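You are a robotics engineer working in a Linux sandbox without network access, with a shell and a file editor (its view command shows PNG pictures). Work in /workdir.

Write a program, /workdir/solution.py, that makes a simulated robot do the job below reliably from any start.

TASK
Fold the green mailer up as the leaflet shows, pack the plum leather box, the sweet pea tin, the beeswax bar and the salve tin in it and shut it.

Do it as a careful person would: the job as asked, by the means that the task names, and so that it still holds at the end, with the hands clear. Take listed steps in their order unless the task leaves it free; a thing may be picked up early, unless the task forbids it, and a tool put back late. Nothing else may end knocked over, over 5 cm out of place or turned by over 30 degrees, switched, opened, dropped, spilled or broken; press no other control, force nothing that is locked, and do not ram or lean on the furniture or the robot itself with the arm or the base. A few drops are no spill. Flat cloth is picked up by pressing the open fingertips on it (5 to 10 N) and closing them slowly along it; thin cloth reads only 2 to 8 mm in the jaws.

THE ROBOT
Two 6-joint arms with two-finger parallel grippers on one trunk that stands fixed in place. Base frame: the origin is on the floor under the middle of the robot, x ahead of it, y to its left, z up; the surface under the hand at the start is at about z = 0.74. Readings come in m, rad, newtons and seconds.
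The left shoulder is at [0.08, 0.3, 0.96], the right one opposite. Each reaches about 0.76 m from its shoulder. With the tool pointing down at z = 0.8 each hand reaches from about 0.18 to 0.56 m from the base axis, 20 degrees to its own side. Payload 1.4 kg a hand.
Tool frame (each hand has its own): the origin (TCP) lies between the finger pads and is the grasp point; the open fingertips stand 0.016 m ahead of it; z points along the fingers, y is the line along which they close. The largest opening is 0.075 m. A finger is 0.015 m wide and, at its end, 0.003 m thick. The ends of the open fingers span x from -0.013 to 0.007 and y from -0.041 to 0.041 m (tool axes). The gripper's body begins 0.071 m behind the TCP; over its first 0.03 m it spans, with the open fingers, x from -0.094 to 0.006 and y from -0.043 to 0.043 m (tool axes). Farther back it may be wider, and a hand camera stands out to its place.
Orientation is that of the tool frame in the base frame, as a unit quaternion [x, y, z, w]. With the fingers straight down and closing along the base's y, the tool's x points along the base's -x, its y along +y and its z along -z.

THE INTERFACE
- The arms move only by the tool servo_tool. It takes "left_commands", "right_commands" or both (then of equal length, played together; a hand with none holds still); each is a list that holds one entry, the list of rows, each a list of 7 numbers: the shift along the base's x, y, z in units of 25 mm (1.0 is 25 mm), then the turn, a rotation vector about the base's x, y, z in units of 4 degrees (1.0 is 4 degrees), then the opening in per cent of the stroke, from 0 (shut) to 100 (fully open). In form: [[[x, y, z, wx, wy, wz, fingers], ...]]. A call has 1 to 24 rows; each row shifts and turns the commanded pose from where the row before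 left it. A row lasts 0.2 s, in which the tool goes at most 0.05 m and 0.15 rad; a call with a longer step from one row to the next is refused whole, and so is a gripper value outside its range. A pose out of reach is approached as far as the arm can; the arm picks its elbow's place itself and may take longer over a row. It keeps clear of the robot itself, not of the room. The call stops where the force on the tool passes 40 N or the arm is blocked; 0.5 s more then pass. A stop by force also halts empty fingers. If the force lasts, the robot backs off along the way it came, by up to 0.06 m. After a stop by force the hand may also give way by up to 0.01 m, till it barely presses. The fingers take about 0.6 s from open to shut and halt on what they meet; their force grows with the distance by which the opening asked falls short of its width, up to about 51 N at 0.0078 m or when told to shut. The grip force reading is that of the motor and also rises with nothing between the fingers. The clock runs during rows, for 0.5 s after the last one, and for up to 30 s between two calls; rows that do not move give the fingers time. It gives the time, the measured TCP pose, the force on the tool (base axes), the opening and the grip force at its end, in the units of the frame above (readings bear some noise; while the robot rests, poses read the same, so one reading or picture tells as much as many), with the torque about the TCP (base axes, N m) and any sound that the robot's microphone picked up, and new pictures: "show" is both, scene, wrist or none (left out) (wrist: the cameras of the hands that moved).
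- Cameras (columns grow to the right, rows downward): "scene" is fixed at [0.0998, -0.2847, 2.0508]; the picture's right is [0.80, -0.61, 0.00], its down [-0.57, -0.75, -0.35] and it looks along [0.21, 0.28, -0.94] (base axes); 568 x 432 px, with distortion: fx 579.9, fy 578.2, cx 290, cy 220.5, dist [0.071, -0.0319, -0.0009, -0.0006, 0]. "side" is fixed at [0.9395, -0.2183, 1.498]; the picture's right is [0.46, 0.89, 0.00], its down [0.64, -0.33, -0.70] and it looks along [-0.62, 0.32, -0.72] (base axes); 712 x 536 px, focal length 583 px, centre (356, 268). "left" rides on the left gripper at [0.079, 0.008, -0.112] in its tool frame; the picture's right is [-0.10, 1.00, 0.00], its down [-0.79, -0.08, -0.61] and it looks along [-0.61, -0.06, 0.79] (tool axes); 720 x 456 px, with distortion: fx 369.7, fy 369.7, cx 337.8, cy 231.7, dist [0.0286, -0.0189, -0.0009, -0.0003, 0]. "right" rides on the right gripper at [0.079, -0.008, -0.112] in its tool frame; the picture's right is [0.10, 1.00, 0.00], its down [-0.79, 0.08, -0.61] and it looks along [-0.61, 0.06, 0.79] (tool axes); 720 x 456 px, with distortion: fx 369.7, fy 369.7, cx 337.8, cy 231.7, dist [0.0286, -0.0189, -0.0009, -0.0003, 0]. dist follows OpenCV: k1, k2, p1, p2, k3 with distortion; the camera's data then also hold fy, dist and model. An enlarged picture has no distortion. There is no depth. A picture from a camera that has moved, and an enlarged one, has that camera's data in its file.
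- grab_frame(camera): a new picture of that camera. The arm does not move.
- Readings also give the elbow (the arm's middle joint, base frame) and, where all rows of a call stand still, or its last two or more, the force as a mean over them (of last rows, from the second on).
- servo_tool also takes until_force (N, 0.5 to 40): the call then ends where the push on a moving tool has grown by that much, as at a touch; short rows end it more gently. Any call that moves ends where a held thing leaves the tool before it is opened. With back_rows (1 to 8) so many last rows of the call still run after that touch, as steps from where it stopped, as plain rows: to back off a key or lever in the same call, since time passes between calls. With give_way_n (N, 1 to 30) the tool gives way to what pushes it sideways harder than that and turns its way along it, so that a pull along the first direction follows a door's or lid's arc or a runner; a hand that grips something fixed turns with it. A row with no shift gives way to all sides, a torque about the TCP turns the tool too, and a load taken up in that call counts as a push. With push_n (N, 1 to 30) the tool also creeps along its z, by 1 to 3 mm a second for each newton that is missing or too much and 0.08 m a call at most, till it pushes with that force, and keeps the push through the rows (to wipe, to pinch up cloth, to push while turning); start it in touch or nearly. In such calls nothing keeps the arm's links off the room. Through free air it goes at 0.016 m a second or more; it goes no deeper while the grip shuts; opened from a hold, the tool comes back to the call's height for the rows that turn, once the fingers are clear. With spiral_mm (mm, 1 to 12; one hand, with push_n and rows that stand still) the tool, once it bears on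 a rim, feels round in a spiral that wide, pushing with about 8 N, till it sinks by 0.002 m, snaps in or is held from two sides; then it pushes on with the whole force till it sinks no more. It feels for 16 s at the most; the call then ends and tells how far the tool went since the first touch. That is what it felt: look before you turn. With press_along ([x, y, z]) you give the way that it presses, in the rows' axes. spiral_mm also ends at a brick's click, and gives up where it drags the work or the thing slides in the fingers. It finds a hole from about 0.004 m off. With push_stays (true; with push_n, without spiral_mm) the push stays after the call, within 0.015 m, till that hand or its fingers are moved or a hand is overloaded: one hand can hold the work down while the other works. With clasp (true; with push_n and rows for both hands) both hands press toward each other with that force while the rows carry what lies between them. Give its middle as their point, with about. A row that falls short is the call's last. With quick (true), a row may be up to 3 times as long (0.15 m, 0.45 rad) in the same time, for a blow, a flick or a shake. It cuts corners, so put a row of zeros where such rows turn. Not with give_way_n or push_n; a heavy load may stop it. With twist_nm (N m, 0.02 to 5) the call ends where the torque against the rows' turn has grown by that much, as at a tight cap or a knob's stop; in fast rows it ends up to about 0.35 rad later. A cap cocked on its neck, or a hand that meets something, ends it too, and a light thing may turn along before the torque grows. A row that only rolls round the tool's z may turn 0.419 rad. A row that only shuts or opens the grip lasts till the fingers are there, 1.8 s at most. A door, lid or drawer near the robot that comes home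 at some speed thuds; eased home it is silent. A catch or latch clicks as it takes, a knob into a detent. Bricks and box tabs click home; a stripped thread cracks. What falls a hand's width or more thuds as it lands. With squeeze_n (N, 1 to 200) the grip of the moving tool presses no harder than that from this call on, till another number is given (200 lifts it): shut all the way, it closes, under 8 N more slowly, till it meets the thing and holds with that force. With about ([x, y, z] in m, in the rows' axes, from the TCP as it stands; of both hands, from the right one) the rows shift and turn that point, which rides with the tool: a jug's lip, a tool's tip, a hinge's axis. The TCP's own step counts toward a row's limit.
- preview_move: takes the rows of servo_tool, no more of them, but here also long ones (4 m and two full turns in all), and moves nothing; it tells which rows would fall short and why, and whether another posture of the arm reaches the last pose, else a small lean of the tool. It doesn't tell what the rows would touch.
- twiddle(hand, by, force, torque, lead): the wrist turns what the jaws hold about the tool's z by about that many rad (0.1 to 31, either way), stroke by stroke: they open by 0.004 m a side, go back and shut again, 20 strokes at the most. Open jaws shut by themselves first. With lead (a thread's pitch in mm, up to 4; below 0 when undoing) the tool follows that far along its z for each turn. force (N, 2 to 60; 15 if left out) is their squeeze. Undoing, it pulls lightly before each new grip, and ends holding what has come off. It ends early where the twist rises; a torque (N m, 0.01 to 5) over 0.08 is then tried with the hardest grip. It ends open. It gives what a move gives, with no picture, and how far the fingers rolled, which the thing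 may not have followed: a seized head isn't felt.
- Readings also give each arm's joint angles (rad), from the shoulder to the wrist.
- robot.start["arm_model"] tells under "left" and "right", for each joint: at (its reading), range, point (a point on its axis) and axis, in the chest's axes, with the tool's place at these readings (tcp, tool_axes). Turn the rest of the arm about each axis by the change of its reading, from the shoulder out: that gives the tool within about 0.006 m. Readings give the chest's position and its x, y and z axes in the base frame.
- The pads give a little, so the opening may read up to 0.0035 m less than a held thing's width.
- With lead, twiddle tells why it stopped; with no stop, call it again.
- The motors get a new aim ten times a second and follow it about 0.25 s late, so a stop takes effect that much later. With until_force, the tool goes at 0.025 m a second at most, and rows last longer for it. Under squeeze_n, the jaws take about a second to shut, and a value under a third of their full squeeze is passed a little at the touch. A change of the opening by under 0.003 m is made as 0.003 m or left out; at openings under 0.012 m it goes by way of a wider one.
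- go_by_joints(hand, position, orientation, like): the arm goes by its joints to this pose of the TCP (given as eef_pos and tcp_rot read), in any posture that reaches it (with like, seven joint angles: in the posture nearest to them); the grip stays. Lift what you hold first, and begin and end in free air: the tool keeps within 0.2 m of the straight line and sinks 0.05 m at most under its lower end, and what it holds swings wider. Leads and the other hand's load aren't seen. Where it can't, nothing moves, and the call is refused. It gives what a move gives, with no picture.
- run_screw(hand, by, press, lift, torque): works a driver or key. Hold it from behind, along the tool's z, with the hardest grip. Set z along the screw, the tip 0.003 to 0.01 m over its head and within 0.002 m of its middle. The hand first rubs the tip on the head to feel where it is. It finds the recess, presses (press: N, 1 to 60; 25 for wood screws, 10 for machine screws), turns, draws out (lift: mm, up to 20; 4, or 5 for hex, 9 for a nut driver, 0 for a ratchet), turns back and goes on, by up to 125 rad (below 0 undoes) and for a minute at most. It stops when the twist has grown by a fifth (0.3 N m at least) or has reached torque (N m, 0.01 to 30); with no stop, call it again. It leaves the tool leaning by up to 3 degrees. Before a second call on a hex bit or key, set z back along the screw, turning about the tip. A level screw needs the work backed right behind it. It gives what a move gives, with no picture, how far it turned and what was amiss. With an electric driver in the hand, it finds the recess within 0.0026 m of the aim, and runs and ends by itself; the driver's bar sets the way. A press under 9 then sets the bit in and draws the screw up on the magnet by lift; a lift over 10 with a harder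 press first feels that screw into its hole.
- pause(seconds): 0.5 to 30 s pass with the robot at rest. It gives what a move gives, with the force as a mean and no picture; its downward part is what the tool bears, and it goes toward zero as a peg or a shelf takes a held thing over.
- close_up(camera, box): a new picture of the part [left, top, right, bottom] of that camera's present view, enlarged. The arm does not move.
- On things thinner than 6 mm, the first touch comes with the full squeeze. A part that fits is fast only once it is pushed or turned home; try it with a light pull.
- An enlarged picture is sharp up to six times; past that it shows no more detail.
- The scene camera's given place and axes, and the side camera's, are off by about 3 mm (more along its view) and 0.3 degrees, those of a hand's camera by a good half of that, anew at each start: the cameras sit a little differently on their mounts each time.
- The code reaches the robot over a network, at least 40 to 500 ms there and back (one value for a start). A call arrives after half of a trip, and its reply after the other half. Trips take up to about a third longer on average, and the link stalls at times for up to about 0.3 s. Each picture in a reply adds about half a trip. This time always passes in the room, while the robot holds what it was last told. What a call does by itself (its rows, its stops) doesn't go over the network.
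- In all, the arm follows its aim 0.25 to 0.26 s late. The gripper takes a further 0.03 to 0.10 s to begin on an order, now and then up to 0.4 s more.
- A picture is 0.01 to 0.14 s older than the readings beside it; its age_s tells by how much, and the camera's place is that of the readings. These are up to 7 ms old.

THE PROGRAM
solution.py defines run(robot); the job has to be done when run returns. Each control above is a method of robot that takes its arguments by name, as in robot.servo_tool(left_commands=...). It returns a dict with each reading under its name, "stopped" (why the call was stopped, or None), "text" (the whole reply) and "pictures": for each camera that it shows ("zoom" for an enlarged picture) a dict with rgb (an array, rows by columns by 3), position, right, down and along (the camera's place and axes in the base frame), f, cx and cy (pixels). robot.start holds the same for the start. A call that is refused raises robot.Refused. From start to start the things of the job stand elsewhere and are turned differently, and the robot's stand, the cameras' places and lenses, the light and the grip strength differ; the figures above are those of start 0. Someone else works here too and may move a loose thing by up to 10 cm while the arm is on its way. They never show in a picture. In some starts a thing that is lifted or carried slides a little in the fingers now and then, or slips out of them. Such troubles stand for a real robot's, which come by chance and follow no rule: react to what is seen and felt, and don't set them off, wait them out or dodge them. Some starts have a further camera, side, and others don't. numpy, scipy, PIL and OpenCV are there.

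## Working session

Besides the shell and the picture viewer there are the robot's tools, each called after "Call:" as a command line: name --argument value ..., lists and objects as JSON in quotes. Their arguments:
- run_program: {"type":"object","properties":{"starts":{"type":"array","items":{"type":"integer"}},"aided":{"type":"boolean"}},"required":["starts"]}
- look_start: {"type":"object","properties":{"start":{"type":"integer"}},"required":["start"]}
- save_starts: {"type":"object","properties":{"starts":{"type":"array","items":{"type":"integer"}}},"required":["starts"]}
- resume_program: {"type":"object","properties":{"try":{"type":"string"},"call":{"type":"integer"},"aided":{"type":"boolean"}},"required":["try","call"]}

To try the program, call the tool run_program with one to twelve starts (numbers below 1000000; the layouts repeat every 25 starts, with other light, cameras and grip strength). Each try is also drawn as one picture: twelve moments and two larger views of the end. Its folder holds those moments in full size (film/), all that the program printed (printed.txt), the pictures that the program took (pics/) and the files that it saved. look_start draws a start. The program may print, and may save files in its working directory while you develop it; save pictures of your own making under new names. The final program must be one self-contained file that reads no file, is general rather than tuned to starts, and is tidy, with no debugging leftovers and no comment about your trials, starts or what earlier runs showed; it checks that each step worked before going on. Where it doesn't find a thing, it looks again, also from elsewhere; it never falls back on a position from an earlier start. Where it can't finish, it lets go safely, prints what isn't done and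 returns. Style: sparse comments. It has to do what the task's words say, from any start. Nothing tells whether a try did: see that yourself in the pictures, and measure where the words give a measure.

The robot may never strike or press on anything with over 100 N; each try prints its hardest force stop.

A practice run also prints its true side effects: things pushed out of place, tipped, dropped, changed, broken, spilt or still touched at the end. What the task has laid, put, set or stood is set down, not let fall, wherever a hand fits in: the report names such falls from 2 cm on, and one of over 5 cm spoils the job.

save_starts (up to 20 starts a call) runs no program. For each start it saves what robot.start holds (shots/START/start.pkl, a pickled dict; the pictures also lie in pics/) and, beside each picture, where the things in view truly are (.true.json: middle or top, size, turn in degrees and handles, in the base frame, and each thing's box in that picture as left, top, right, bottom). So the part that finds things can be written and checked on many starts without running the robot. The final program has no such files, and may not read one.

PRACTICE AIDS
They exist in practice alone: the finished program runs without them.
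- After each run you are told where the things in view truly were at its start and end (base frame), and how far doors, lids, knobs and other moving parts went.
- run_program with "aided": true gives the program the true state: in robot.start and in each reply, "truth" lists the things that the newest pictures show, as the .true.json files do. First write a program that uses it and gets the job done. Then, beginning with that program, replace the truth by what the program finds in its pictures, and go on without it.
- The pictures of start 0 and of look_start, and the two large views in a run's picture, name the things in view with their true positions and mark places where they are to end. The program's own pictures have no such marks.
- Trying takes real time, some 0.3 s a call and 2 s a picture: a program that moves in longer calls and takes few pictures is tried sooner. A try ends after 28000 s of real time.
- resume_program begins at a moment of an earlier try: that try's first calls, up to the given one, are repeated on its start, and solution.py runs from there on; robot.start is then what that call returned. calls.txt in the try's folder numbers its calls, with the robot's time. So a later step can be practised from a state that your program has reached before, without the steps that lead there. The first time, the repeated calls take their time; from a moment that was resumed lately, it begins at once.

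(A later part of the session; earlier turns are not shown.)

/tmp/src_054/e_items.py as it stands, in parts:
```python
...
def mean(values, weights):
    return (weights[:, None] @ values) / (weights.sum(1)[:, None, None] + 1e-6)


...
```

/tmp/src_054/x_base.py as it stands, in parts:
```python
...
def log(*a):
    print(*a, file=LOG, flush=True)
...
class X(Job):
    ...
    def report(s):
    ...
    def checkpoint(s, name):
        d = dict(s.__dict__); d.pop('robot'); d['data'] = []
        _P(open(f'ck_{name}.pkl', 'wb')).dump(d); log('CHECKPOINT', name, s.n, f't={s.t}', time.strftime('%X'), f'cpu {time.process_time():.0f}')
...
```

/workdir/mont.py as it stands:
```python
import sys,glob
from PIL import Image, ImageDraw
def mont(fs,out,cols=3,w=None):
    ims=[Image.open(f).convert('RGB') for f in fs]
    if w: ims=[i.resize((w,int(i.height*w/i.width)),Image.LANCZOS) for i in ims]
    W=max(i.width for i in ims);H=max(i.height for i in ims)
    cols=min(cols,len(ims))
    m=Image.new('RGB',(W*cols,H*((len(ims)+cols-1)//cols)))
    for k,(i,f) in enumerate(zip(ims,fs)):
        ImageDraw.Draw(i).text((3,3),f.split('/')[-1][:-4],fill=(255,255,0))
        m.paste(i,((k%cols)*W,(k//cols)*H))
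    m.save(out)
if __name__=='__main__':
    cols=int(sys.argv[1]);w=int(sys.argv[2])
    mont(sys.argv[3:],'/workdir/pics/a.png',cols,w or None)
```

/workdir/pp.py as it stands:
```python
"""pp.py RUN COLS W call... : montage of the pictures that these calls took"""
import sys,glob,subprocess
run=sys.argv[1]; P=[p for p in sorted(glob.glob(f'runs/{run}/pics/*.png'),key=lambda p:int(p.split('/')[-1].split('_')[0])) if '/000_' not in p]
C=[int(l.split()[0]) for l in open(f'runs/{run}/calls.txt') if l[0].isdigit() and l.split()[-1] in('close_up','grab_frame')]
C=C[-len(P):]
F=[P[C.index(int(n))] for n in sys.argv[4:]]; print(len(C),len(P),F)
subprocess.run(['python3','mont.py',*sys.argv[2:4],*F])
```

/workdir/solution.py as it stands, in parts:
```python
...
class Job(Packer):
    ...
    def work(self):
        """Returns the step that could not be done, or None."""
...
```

View /workdir/pics/a.png

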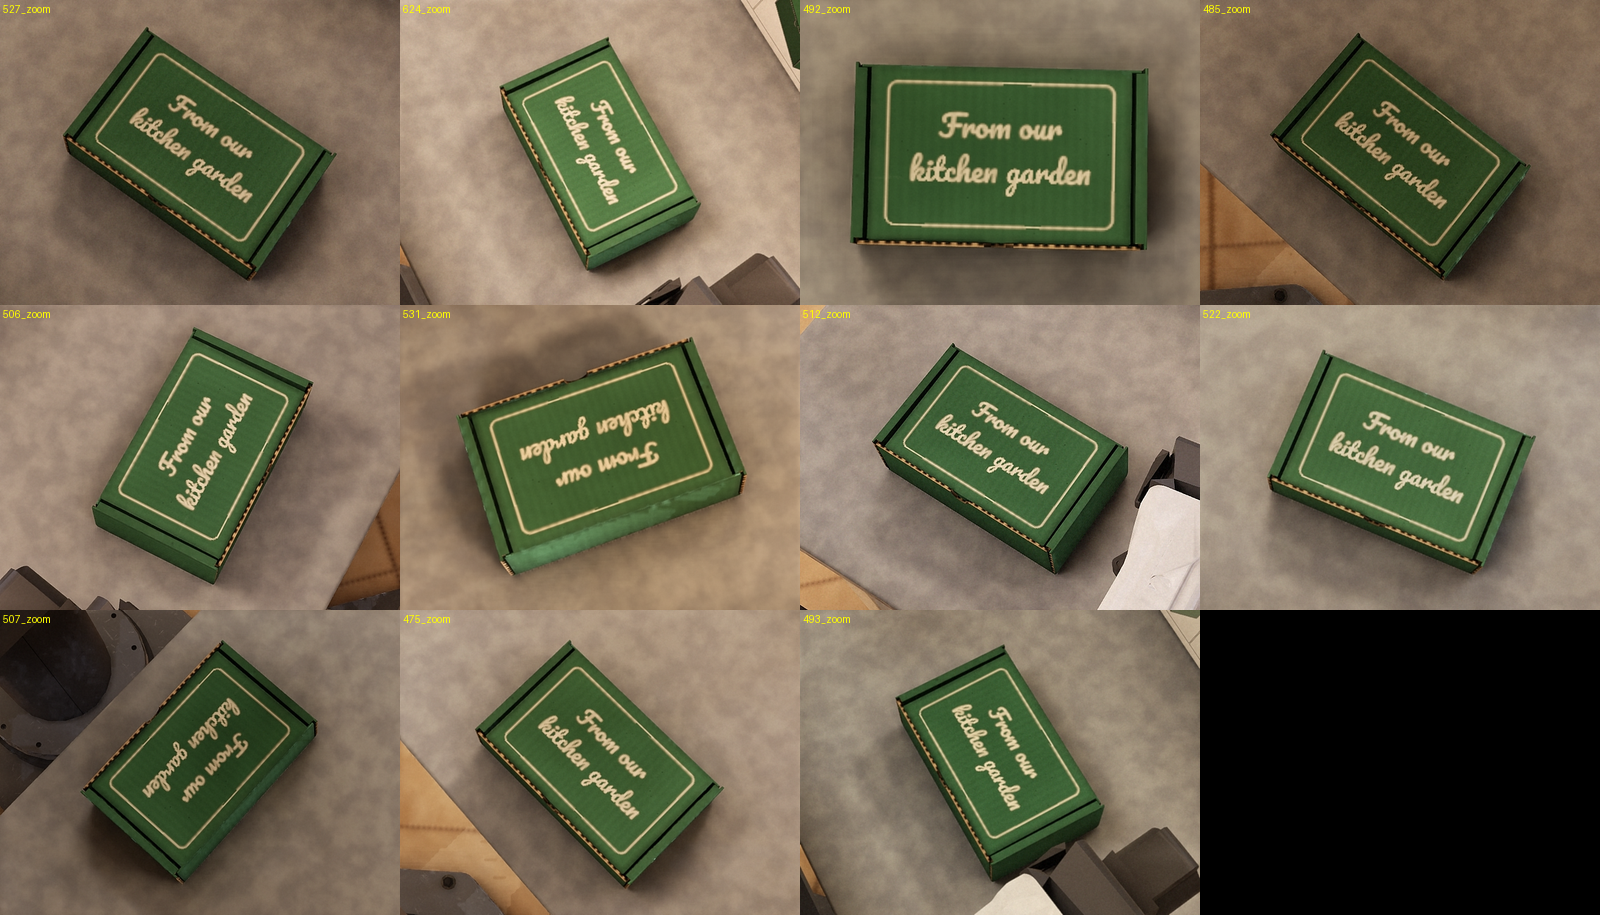

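View /workdir/pics/b.png

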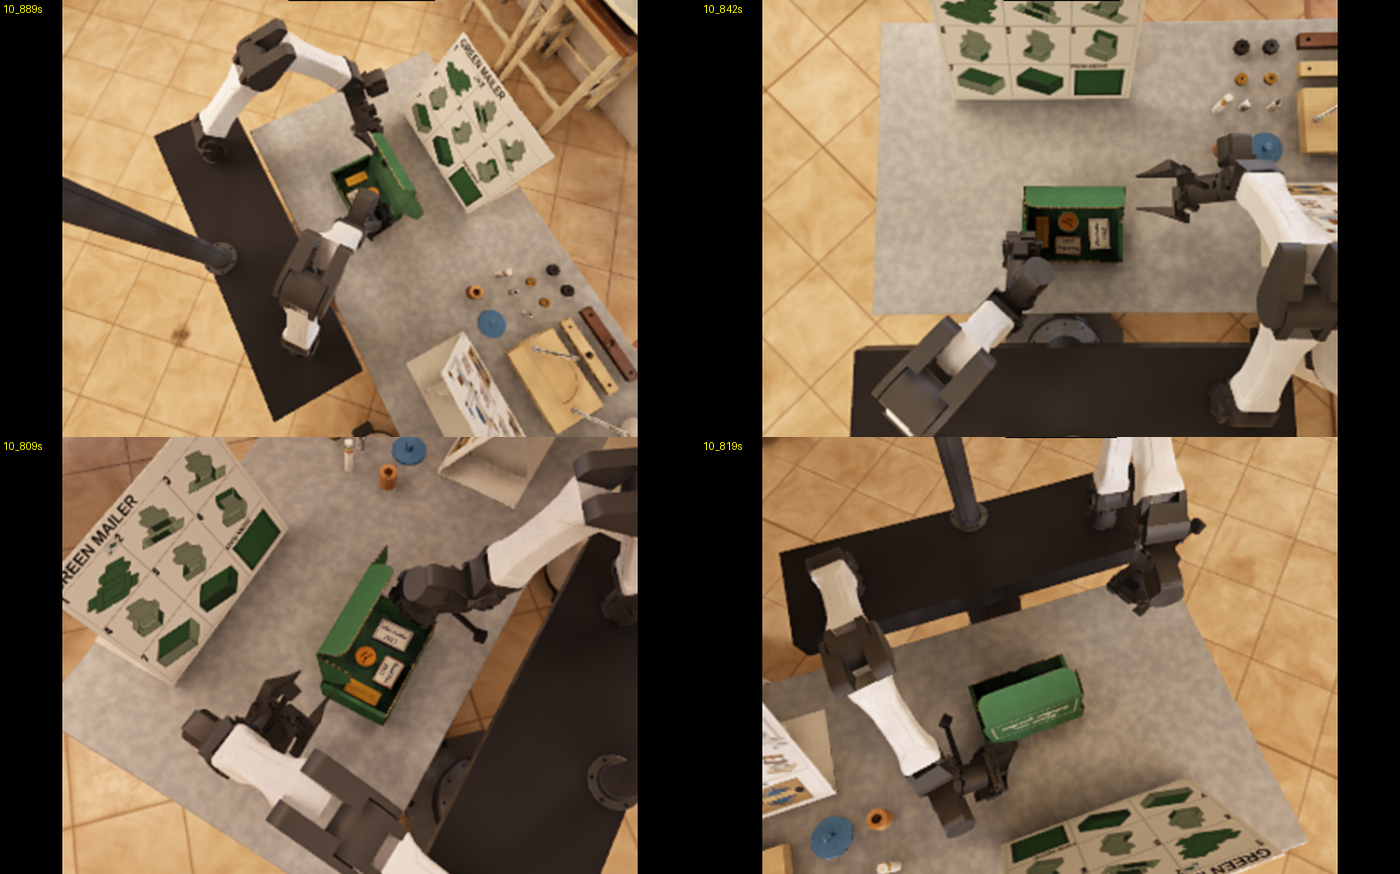

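```bash
cd /workdir; python3 - <<'EOF'
import glob,json,cv2
import numpy as np
from mont import mont
F=[]
for s in (504,511):
    P=sorted(glob.glob(f'runs/054_start{s}/pics/*.png'),key=lambda p:int(p.split('/')[-1].split('_')[0]))
    Z=[p for p in P[-75:] if 'zoom' in p]
    def pale(p):
        im=cv2.imread(p).astype(int); b,g,r=im.transpose(2,0,1)
        return ((r>g+35)&(g>b+35)&(r>2.5*b)).mean()
    F+=Z[2:26:3]
mont(F,'pics/a.png',4,400)
EOF
grep -c . runs/054_start503/calls.txt; awk '{print $1,$2,$4}' runs/054_start503/calls.txt | sed -n 150,300p | awk '{printf "%s:%s:%s ", $1,$2,substr($3,1,2)}'
```

```text
389
150:251.1:se 151:251.2:cl 152:251.3:cl 153:251.5:gr 154:251.6:gr 155:259.2:se 156:259.2:gr 157:261.6:se 158:264.2:se 159:266.6:se 160:266.6:cl 161:266.8:cl 162:266.9:gr 163:267.1:gr 164:275.8:se 165:275.9:gr 166:277.3:se 167:278.3:se 168:281.1:se 169:282.3:se 170:283.3:se 171:284.7:se 172:284.7:cl 173:284.9:cl 174:285.0:gr 175:285.2:gr 176:288.5:se 177:288.6:cl 178:288.7:cl 179:288.9:gr 180:289.0:gr 181:297.8:se 182:297.9:gr 183:299.8:se 184:302.6:se 185:304.8:se 186:304.9:cl 187:305.1:cl 188:305.2:gr 189:305.4:gr 190:317.5:se 191:320.1:se 192:320.2:gr 193:321.8:se 194:326.3:se 195:329.8:se 196:329.9:cl 197:330.0:cl 198:330.1:gr 199:330.3:gr 200:337.2:se 201:337.2:gr 202:338.9:se 203:339.9:se 204:340.8:se 205:342.2:se 206:343.6:se 207:348.4:se 208:350.2:se 209:350.2:cl 210:350.4:cl 211:350.6:gr 212:350.7:gr 213:366.5:se 214:366.6:gr 215:368.2:se 216:370.0:se 217:372.3:se 218:372.4:cl 219:372.7:cl 220:372.9:gr 221:373.0:gr 222:378.1:se 223:378.2:gr 224:379.8:se 225:380.8:se 226:382.2:se 227:387.0:se 228:388.8:se 229:388.9:cl 230:389.0:cl 231:389.1:gr 232:389.3:gr 233:397.9:se 234:398.0:gr 235:399.6:se 236:401.0:se 237:405.6:se 238:407.4:se 239:407.5:cl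 240:407.6:cl 241:407.8:gr 242:407.9:gr 243:417.3:se 244:417.4:gr 245:419.0:se 246:420.4:se 247:425.1:se 248:426.9:se 249:427.0:cl 250:427.2:cl 251:427.3:gr 252:427.4:gr 253:437.1:se 254:437.2:gr 255:438.8:se 256:440.1:se 257:445.2:se 258:447.2:se 259:450.0:se 260:452.1:se 261:453.5:se 262:456.3:se 263:456.3:cl 264:456.5:cl 265:456.6:gr 266:456.8:gr 267:473.9:se 268:474.0:gr 269:474.3:cl 270:474.4:cl 271:474.6:gr 272:474.7:gr 273:479.1:se 274:480.5:se 275:485.1:se 276:487.1:se 277:489.9:se 278:491.5:se 279:492.8:se 280:495.6:se 281:495.7:cl 282:495.9:cl 283:496.0:gr 284:496.1:gr 285:513.0:se 286:513.1:gr 287:514.7:se 288:516.1:se 289:520.7:se 290:522.8:se 291:525.6:se 292:527.7:se 293:529.1:se 294:531.9:se 295:531.9:cl 296:532.1:cl 297:532.2:gr 298:532.4:gr 299:552.3:se 300:552.3:gr 
```

View /workdir/pics/a.png

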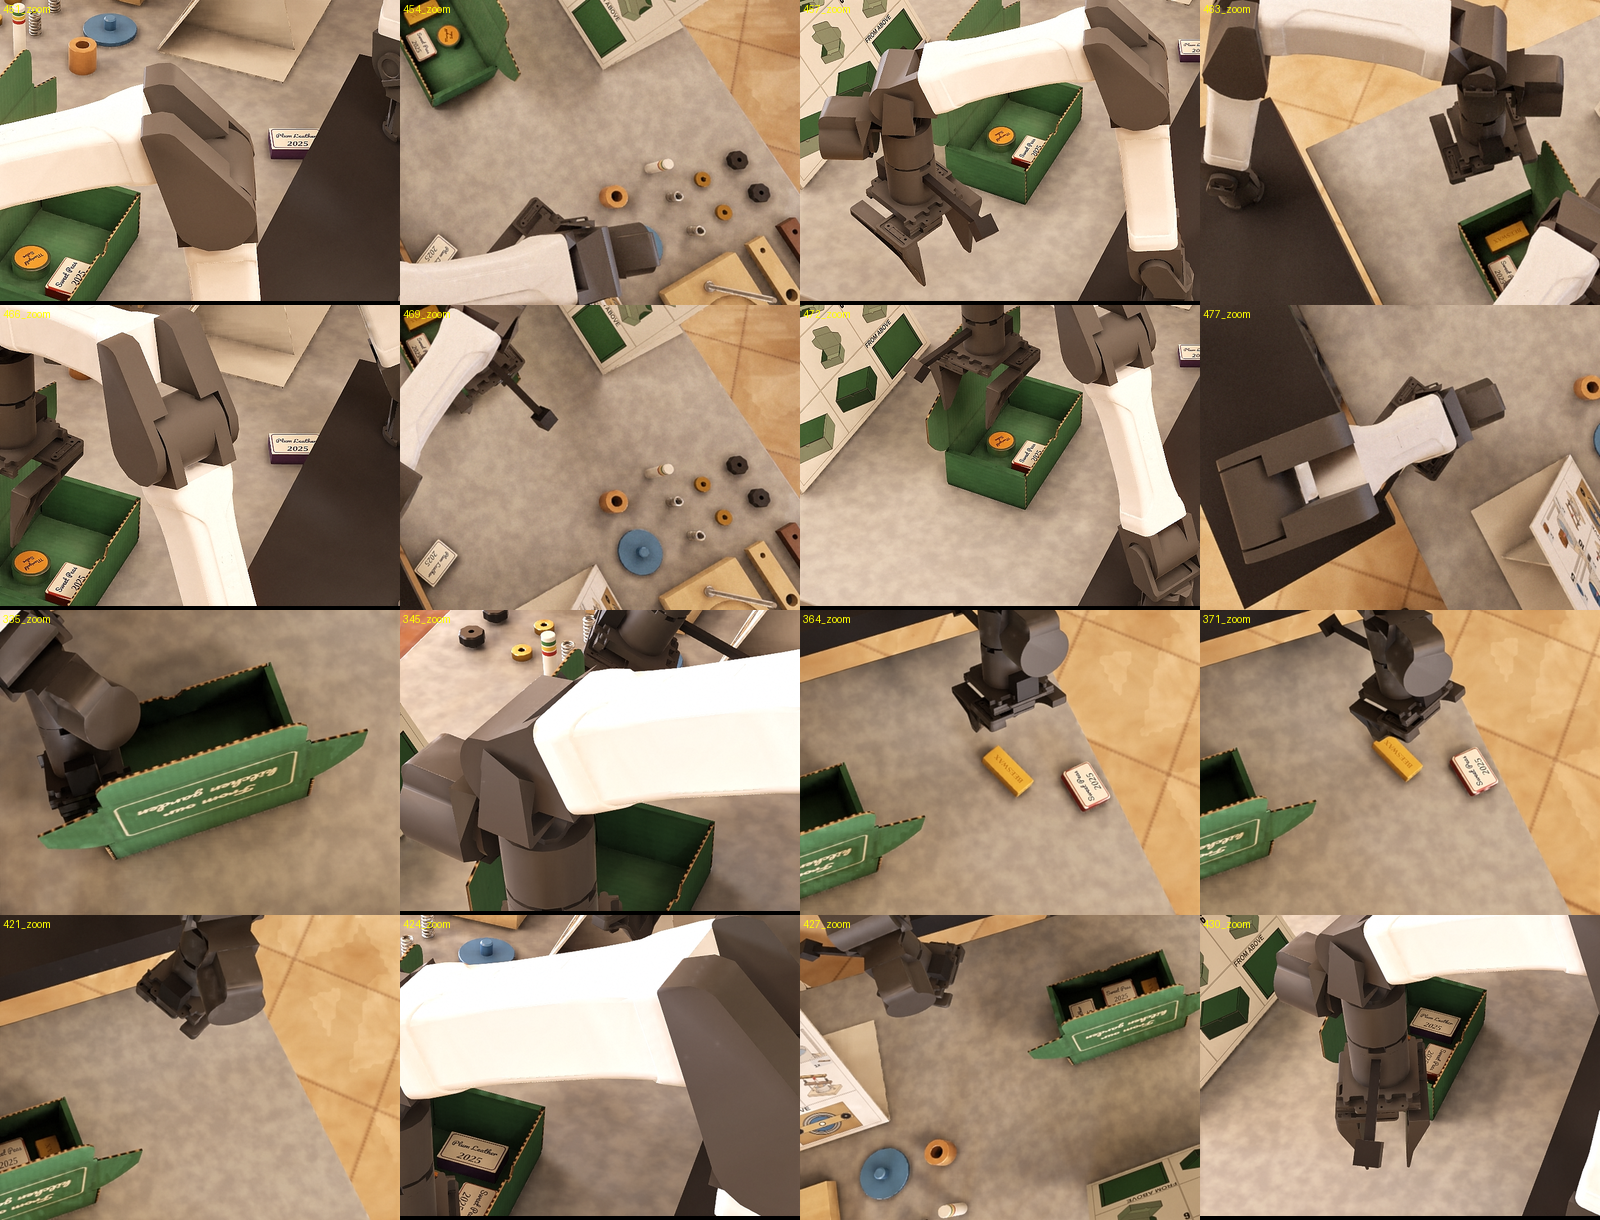

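```bash
cd /workdir; cp solution.py /workdir/final_054.txt; python3 pp.py 054_start503 4 480 196 197 199 201 209 210 212 218 219 221 223 229 230 232 239 240 2>&1 | cut -c1-100
```

```text
186 186 ['runs/054_start503/pics/227_zoom.png', 'runs/054_start503/pics/228_zoom.png', 'runs/054_sta
```

View /workdir/pics/a.png

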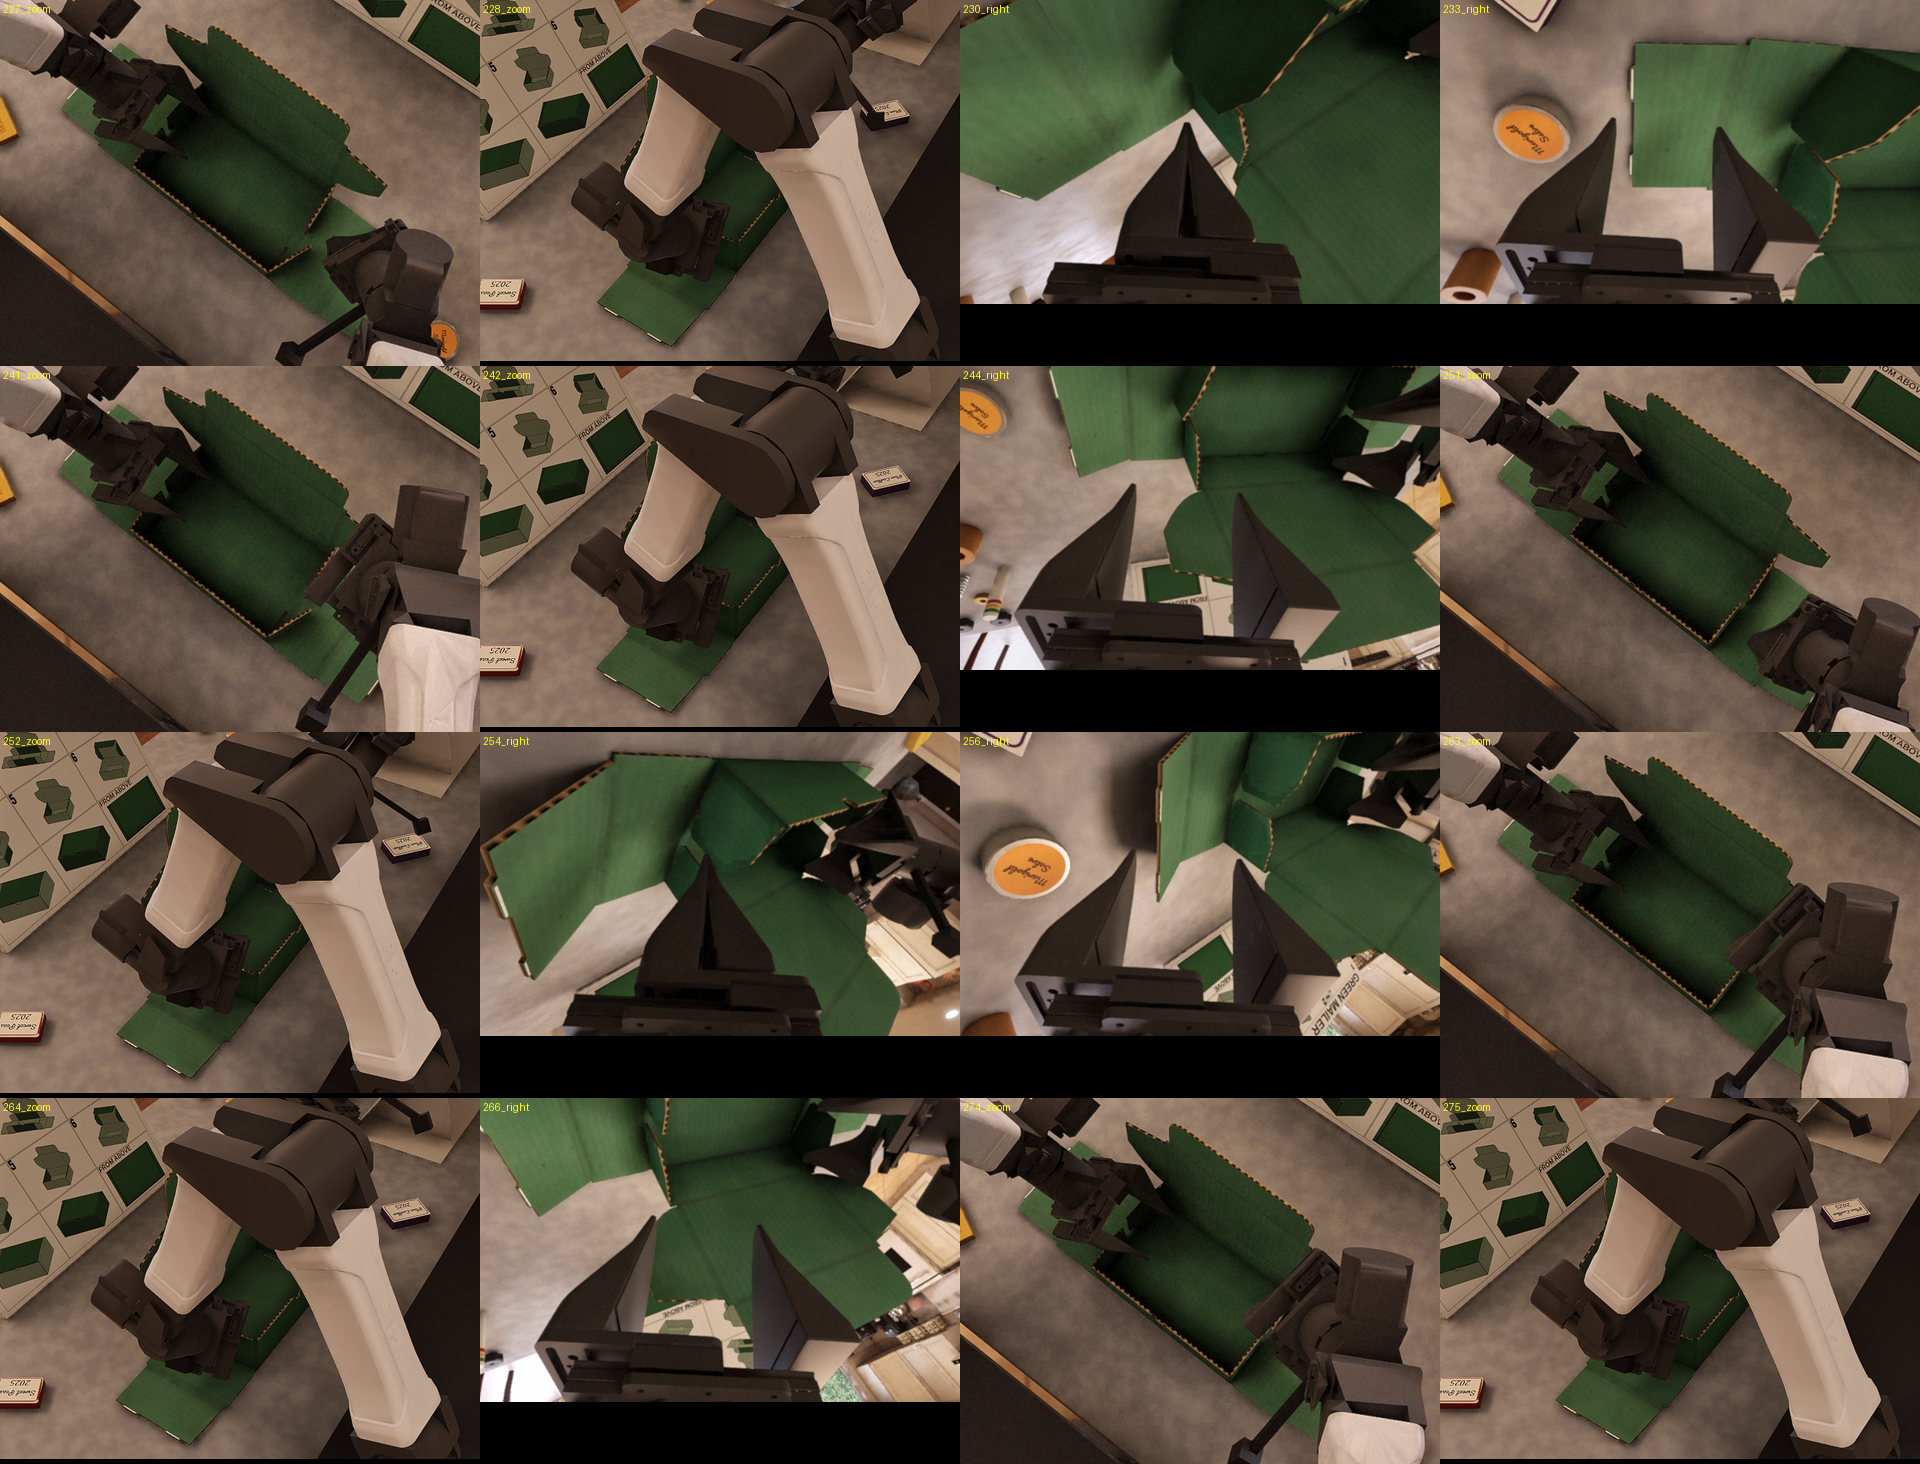

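```bash
cd /workdir; n=0; m=0; for d in shots/*/; do n=$((n+1)); ls $d/pics 2>/dev/null | grep -q side || ls $d | grep -q side || { m=$((m+1)); echo "no side: $d"; }; done; echo "shots $n without side $m"; for d in runs/*_start*/; do ls $d/pics 2>/dev/null | grep -q "000_" && { ls $d/pics | grep -q 000_side || echo "no side: $d"; }; done | head; grep -n "'side'" solution.py | cut -c1-140 | head -20; cat exp.py; cat mk.sh
```

```text
shots 25 without side 0
659:        parts = {'place': [0.015, 0.015, rad(3)], 'scene': mount(5, 0.3), 'side': mount(5, 0.3), 'trunk': mm(5, 3, 3, 3, 5, 25)}
1362:    The holding hand either presses it down, or has a grip: on an 'ear', the 'front', both 'ears', a 'side' or the 'back'."""
1781:            self.hold(hand, 0.075 * EZ, 'side')
1802:        if coming or not (self.holding == hand and self.grip == 'side'):
1807:            self.hold(hand, 0.05 * EZ, 'side')
2475:        self.pry(best_plan(plans, 'side', 30), outer, 0.02)
2481:        self.roll_side(best_plan([self.plan_side(hand)], 'side'))
2488:        if self.grip not in ('front', 'side'):
2666:        if self.holding and (self.grip not in ('front', 'ears', 'side') or stalled and self.grip == 'ears' or not self.arms[self.holdin
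@guard
def run(robot):
    x=X(robot); log('RESULT', x.work()); x.checkpoint('end'); x.report()
#!/bin/bash
cd /workdir; cat src/[a-w]_*.py src/x_base.py $@ > solution.py; python3 -m py_compile solution.py
```

```bash
cd /workdir; ls -l --time-style=+%X runs/054_start*/film.png runs/054_start500/solution.py | awk '{print $6,$7}'; ls -d shots* */ | tr '\n' ' '; echo; ls runs | sed 's/.*start//' | sort -un | wc -l; grep -n "self.fixed" src/[a-w]*.py | cut -c1-170
```

```text
00:00:00 runs/054_start500/film.png
23:04:31 runs/054_start500/solution.py
00:00:00 runs/054_start502/film.png
00:00:00 runs/054_start503/film.png
00:00:00 runs/054_start504/film.png
00:00:00 runs/054_start506/film.png
00:00:00 runs/054_start509/film.png
00:00:00 runs/054_start511/film.png
00:00:00 runs/054_start513/film.png
00:00:00 runs/054_start514/film.png
00:00:00 runs/054_start516/film.png
00:00:00 runs/054_start518/film.png
00:00:00 runs/054_start519/film.png
__pycache__/ old/ pics/ runs/ shots shots/ src/ start0/ 
90
src/f_sight.py:8:        self.things, self.packed, self.cargo, self.fixed, self.tables, self.dropped = {}, {}, {}, {}, {}, set()
src/f_sight.py:25:        whole = self.fixed[camera]
src/f_sight.py:38:                 for camera in cameras or (*self.fixed, *HANDS)]
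src/f_sight.py:59:        return (self.zoom(camera, middle + CORNERS * (*np.broadcast_to(span, 2), 0.01)) for camera in self.fixed)
src/k_job.py:40:        pictures = {camera: self.call('grab_frame', camera=camera)['pictures'][camera] if self.fixed else picture
src/k_job.py:42:        self.fixed = {camera: self.view(camera, picture) for camera, picture in pictures.items() if camera not in HANDS}
src/k_job.py:43:        views = list(self.fixed.values())
src/k_job.py:44:        if not self.find_mailer(views if self.tries['find the mailer'] > 1 else [self.fixed['scene']]):
```

```bash
cd /workdir; cat > exp_noside.py <<'EOF'
@guard
def run(robot):
    robot.start['pictures'].pop('side', None); assert 'side' not in robot.start['pictures']
    x=X(robot); log('RESULT', x.work(), list(x.fixed)); x.checkpoint('end'); x.report()
EOF
./mk.sh exp_noside.py
```

```text
(no output)
```

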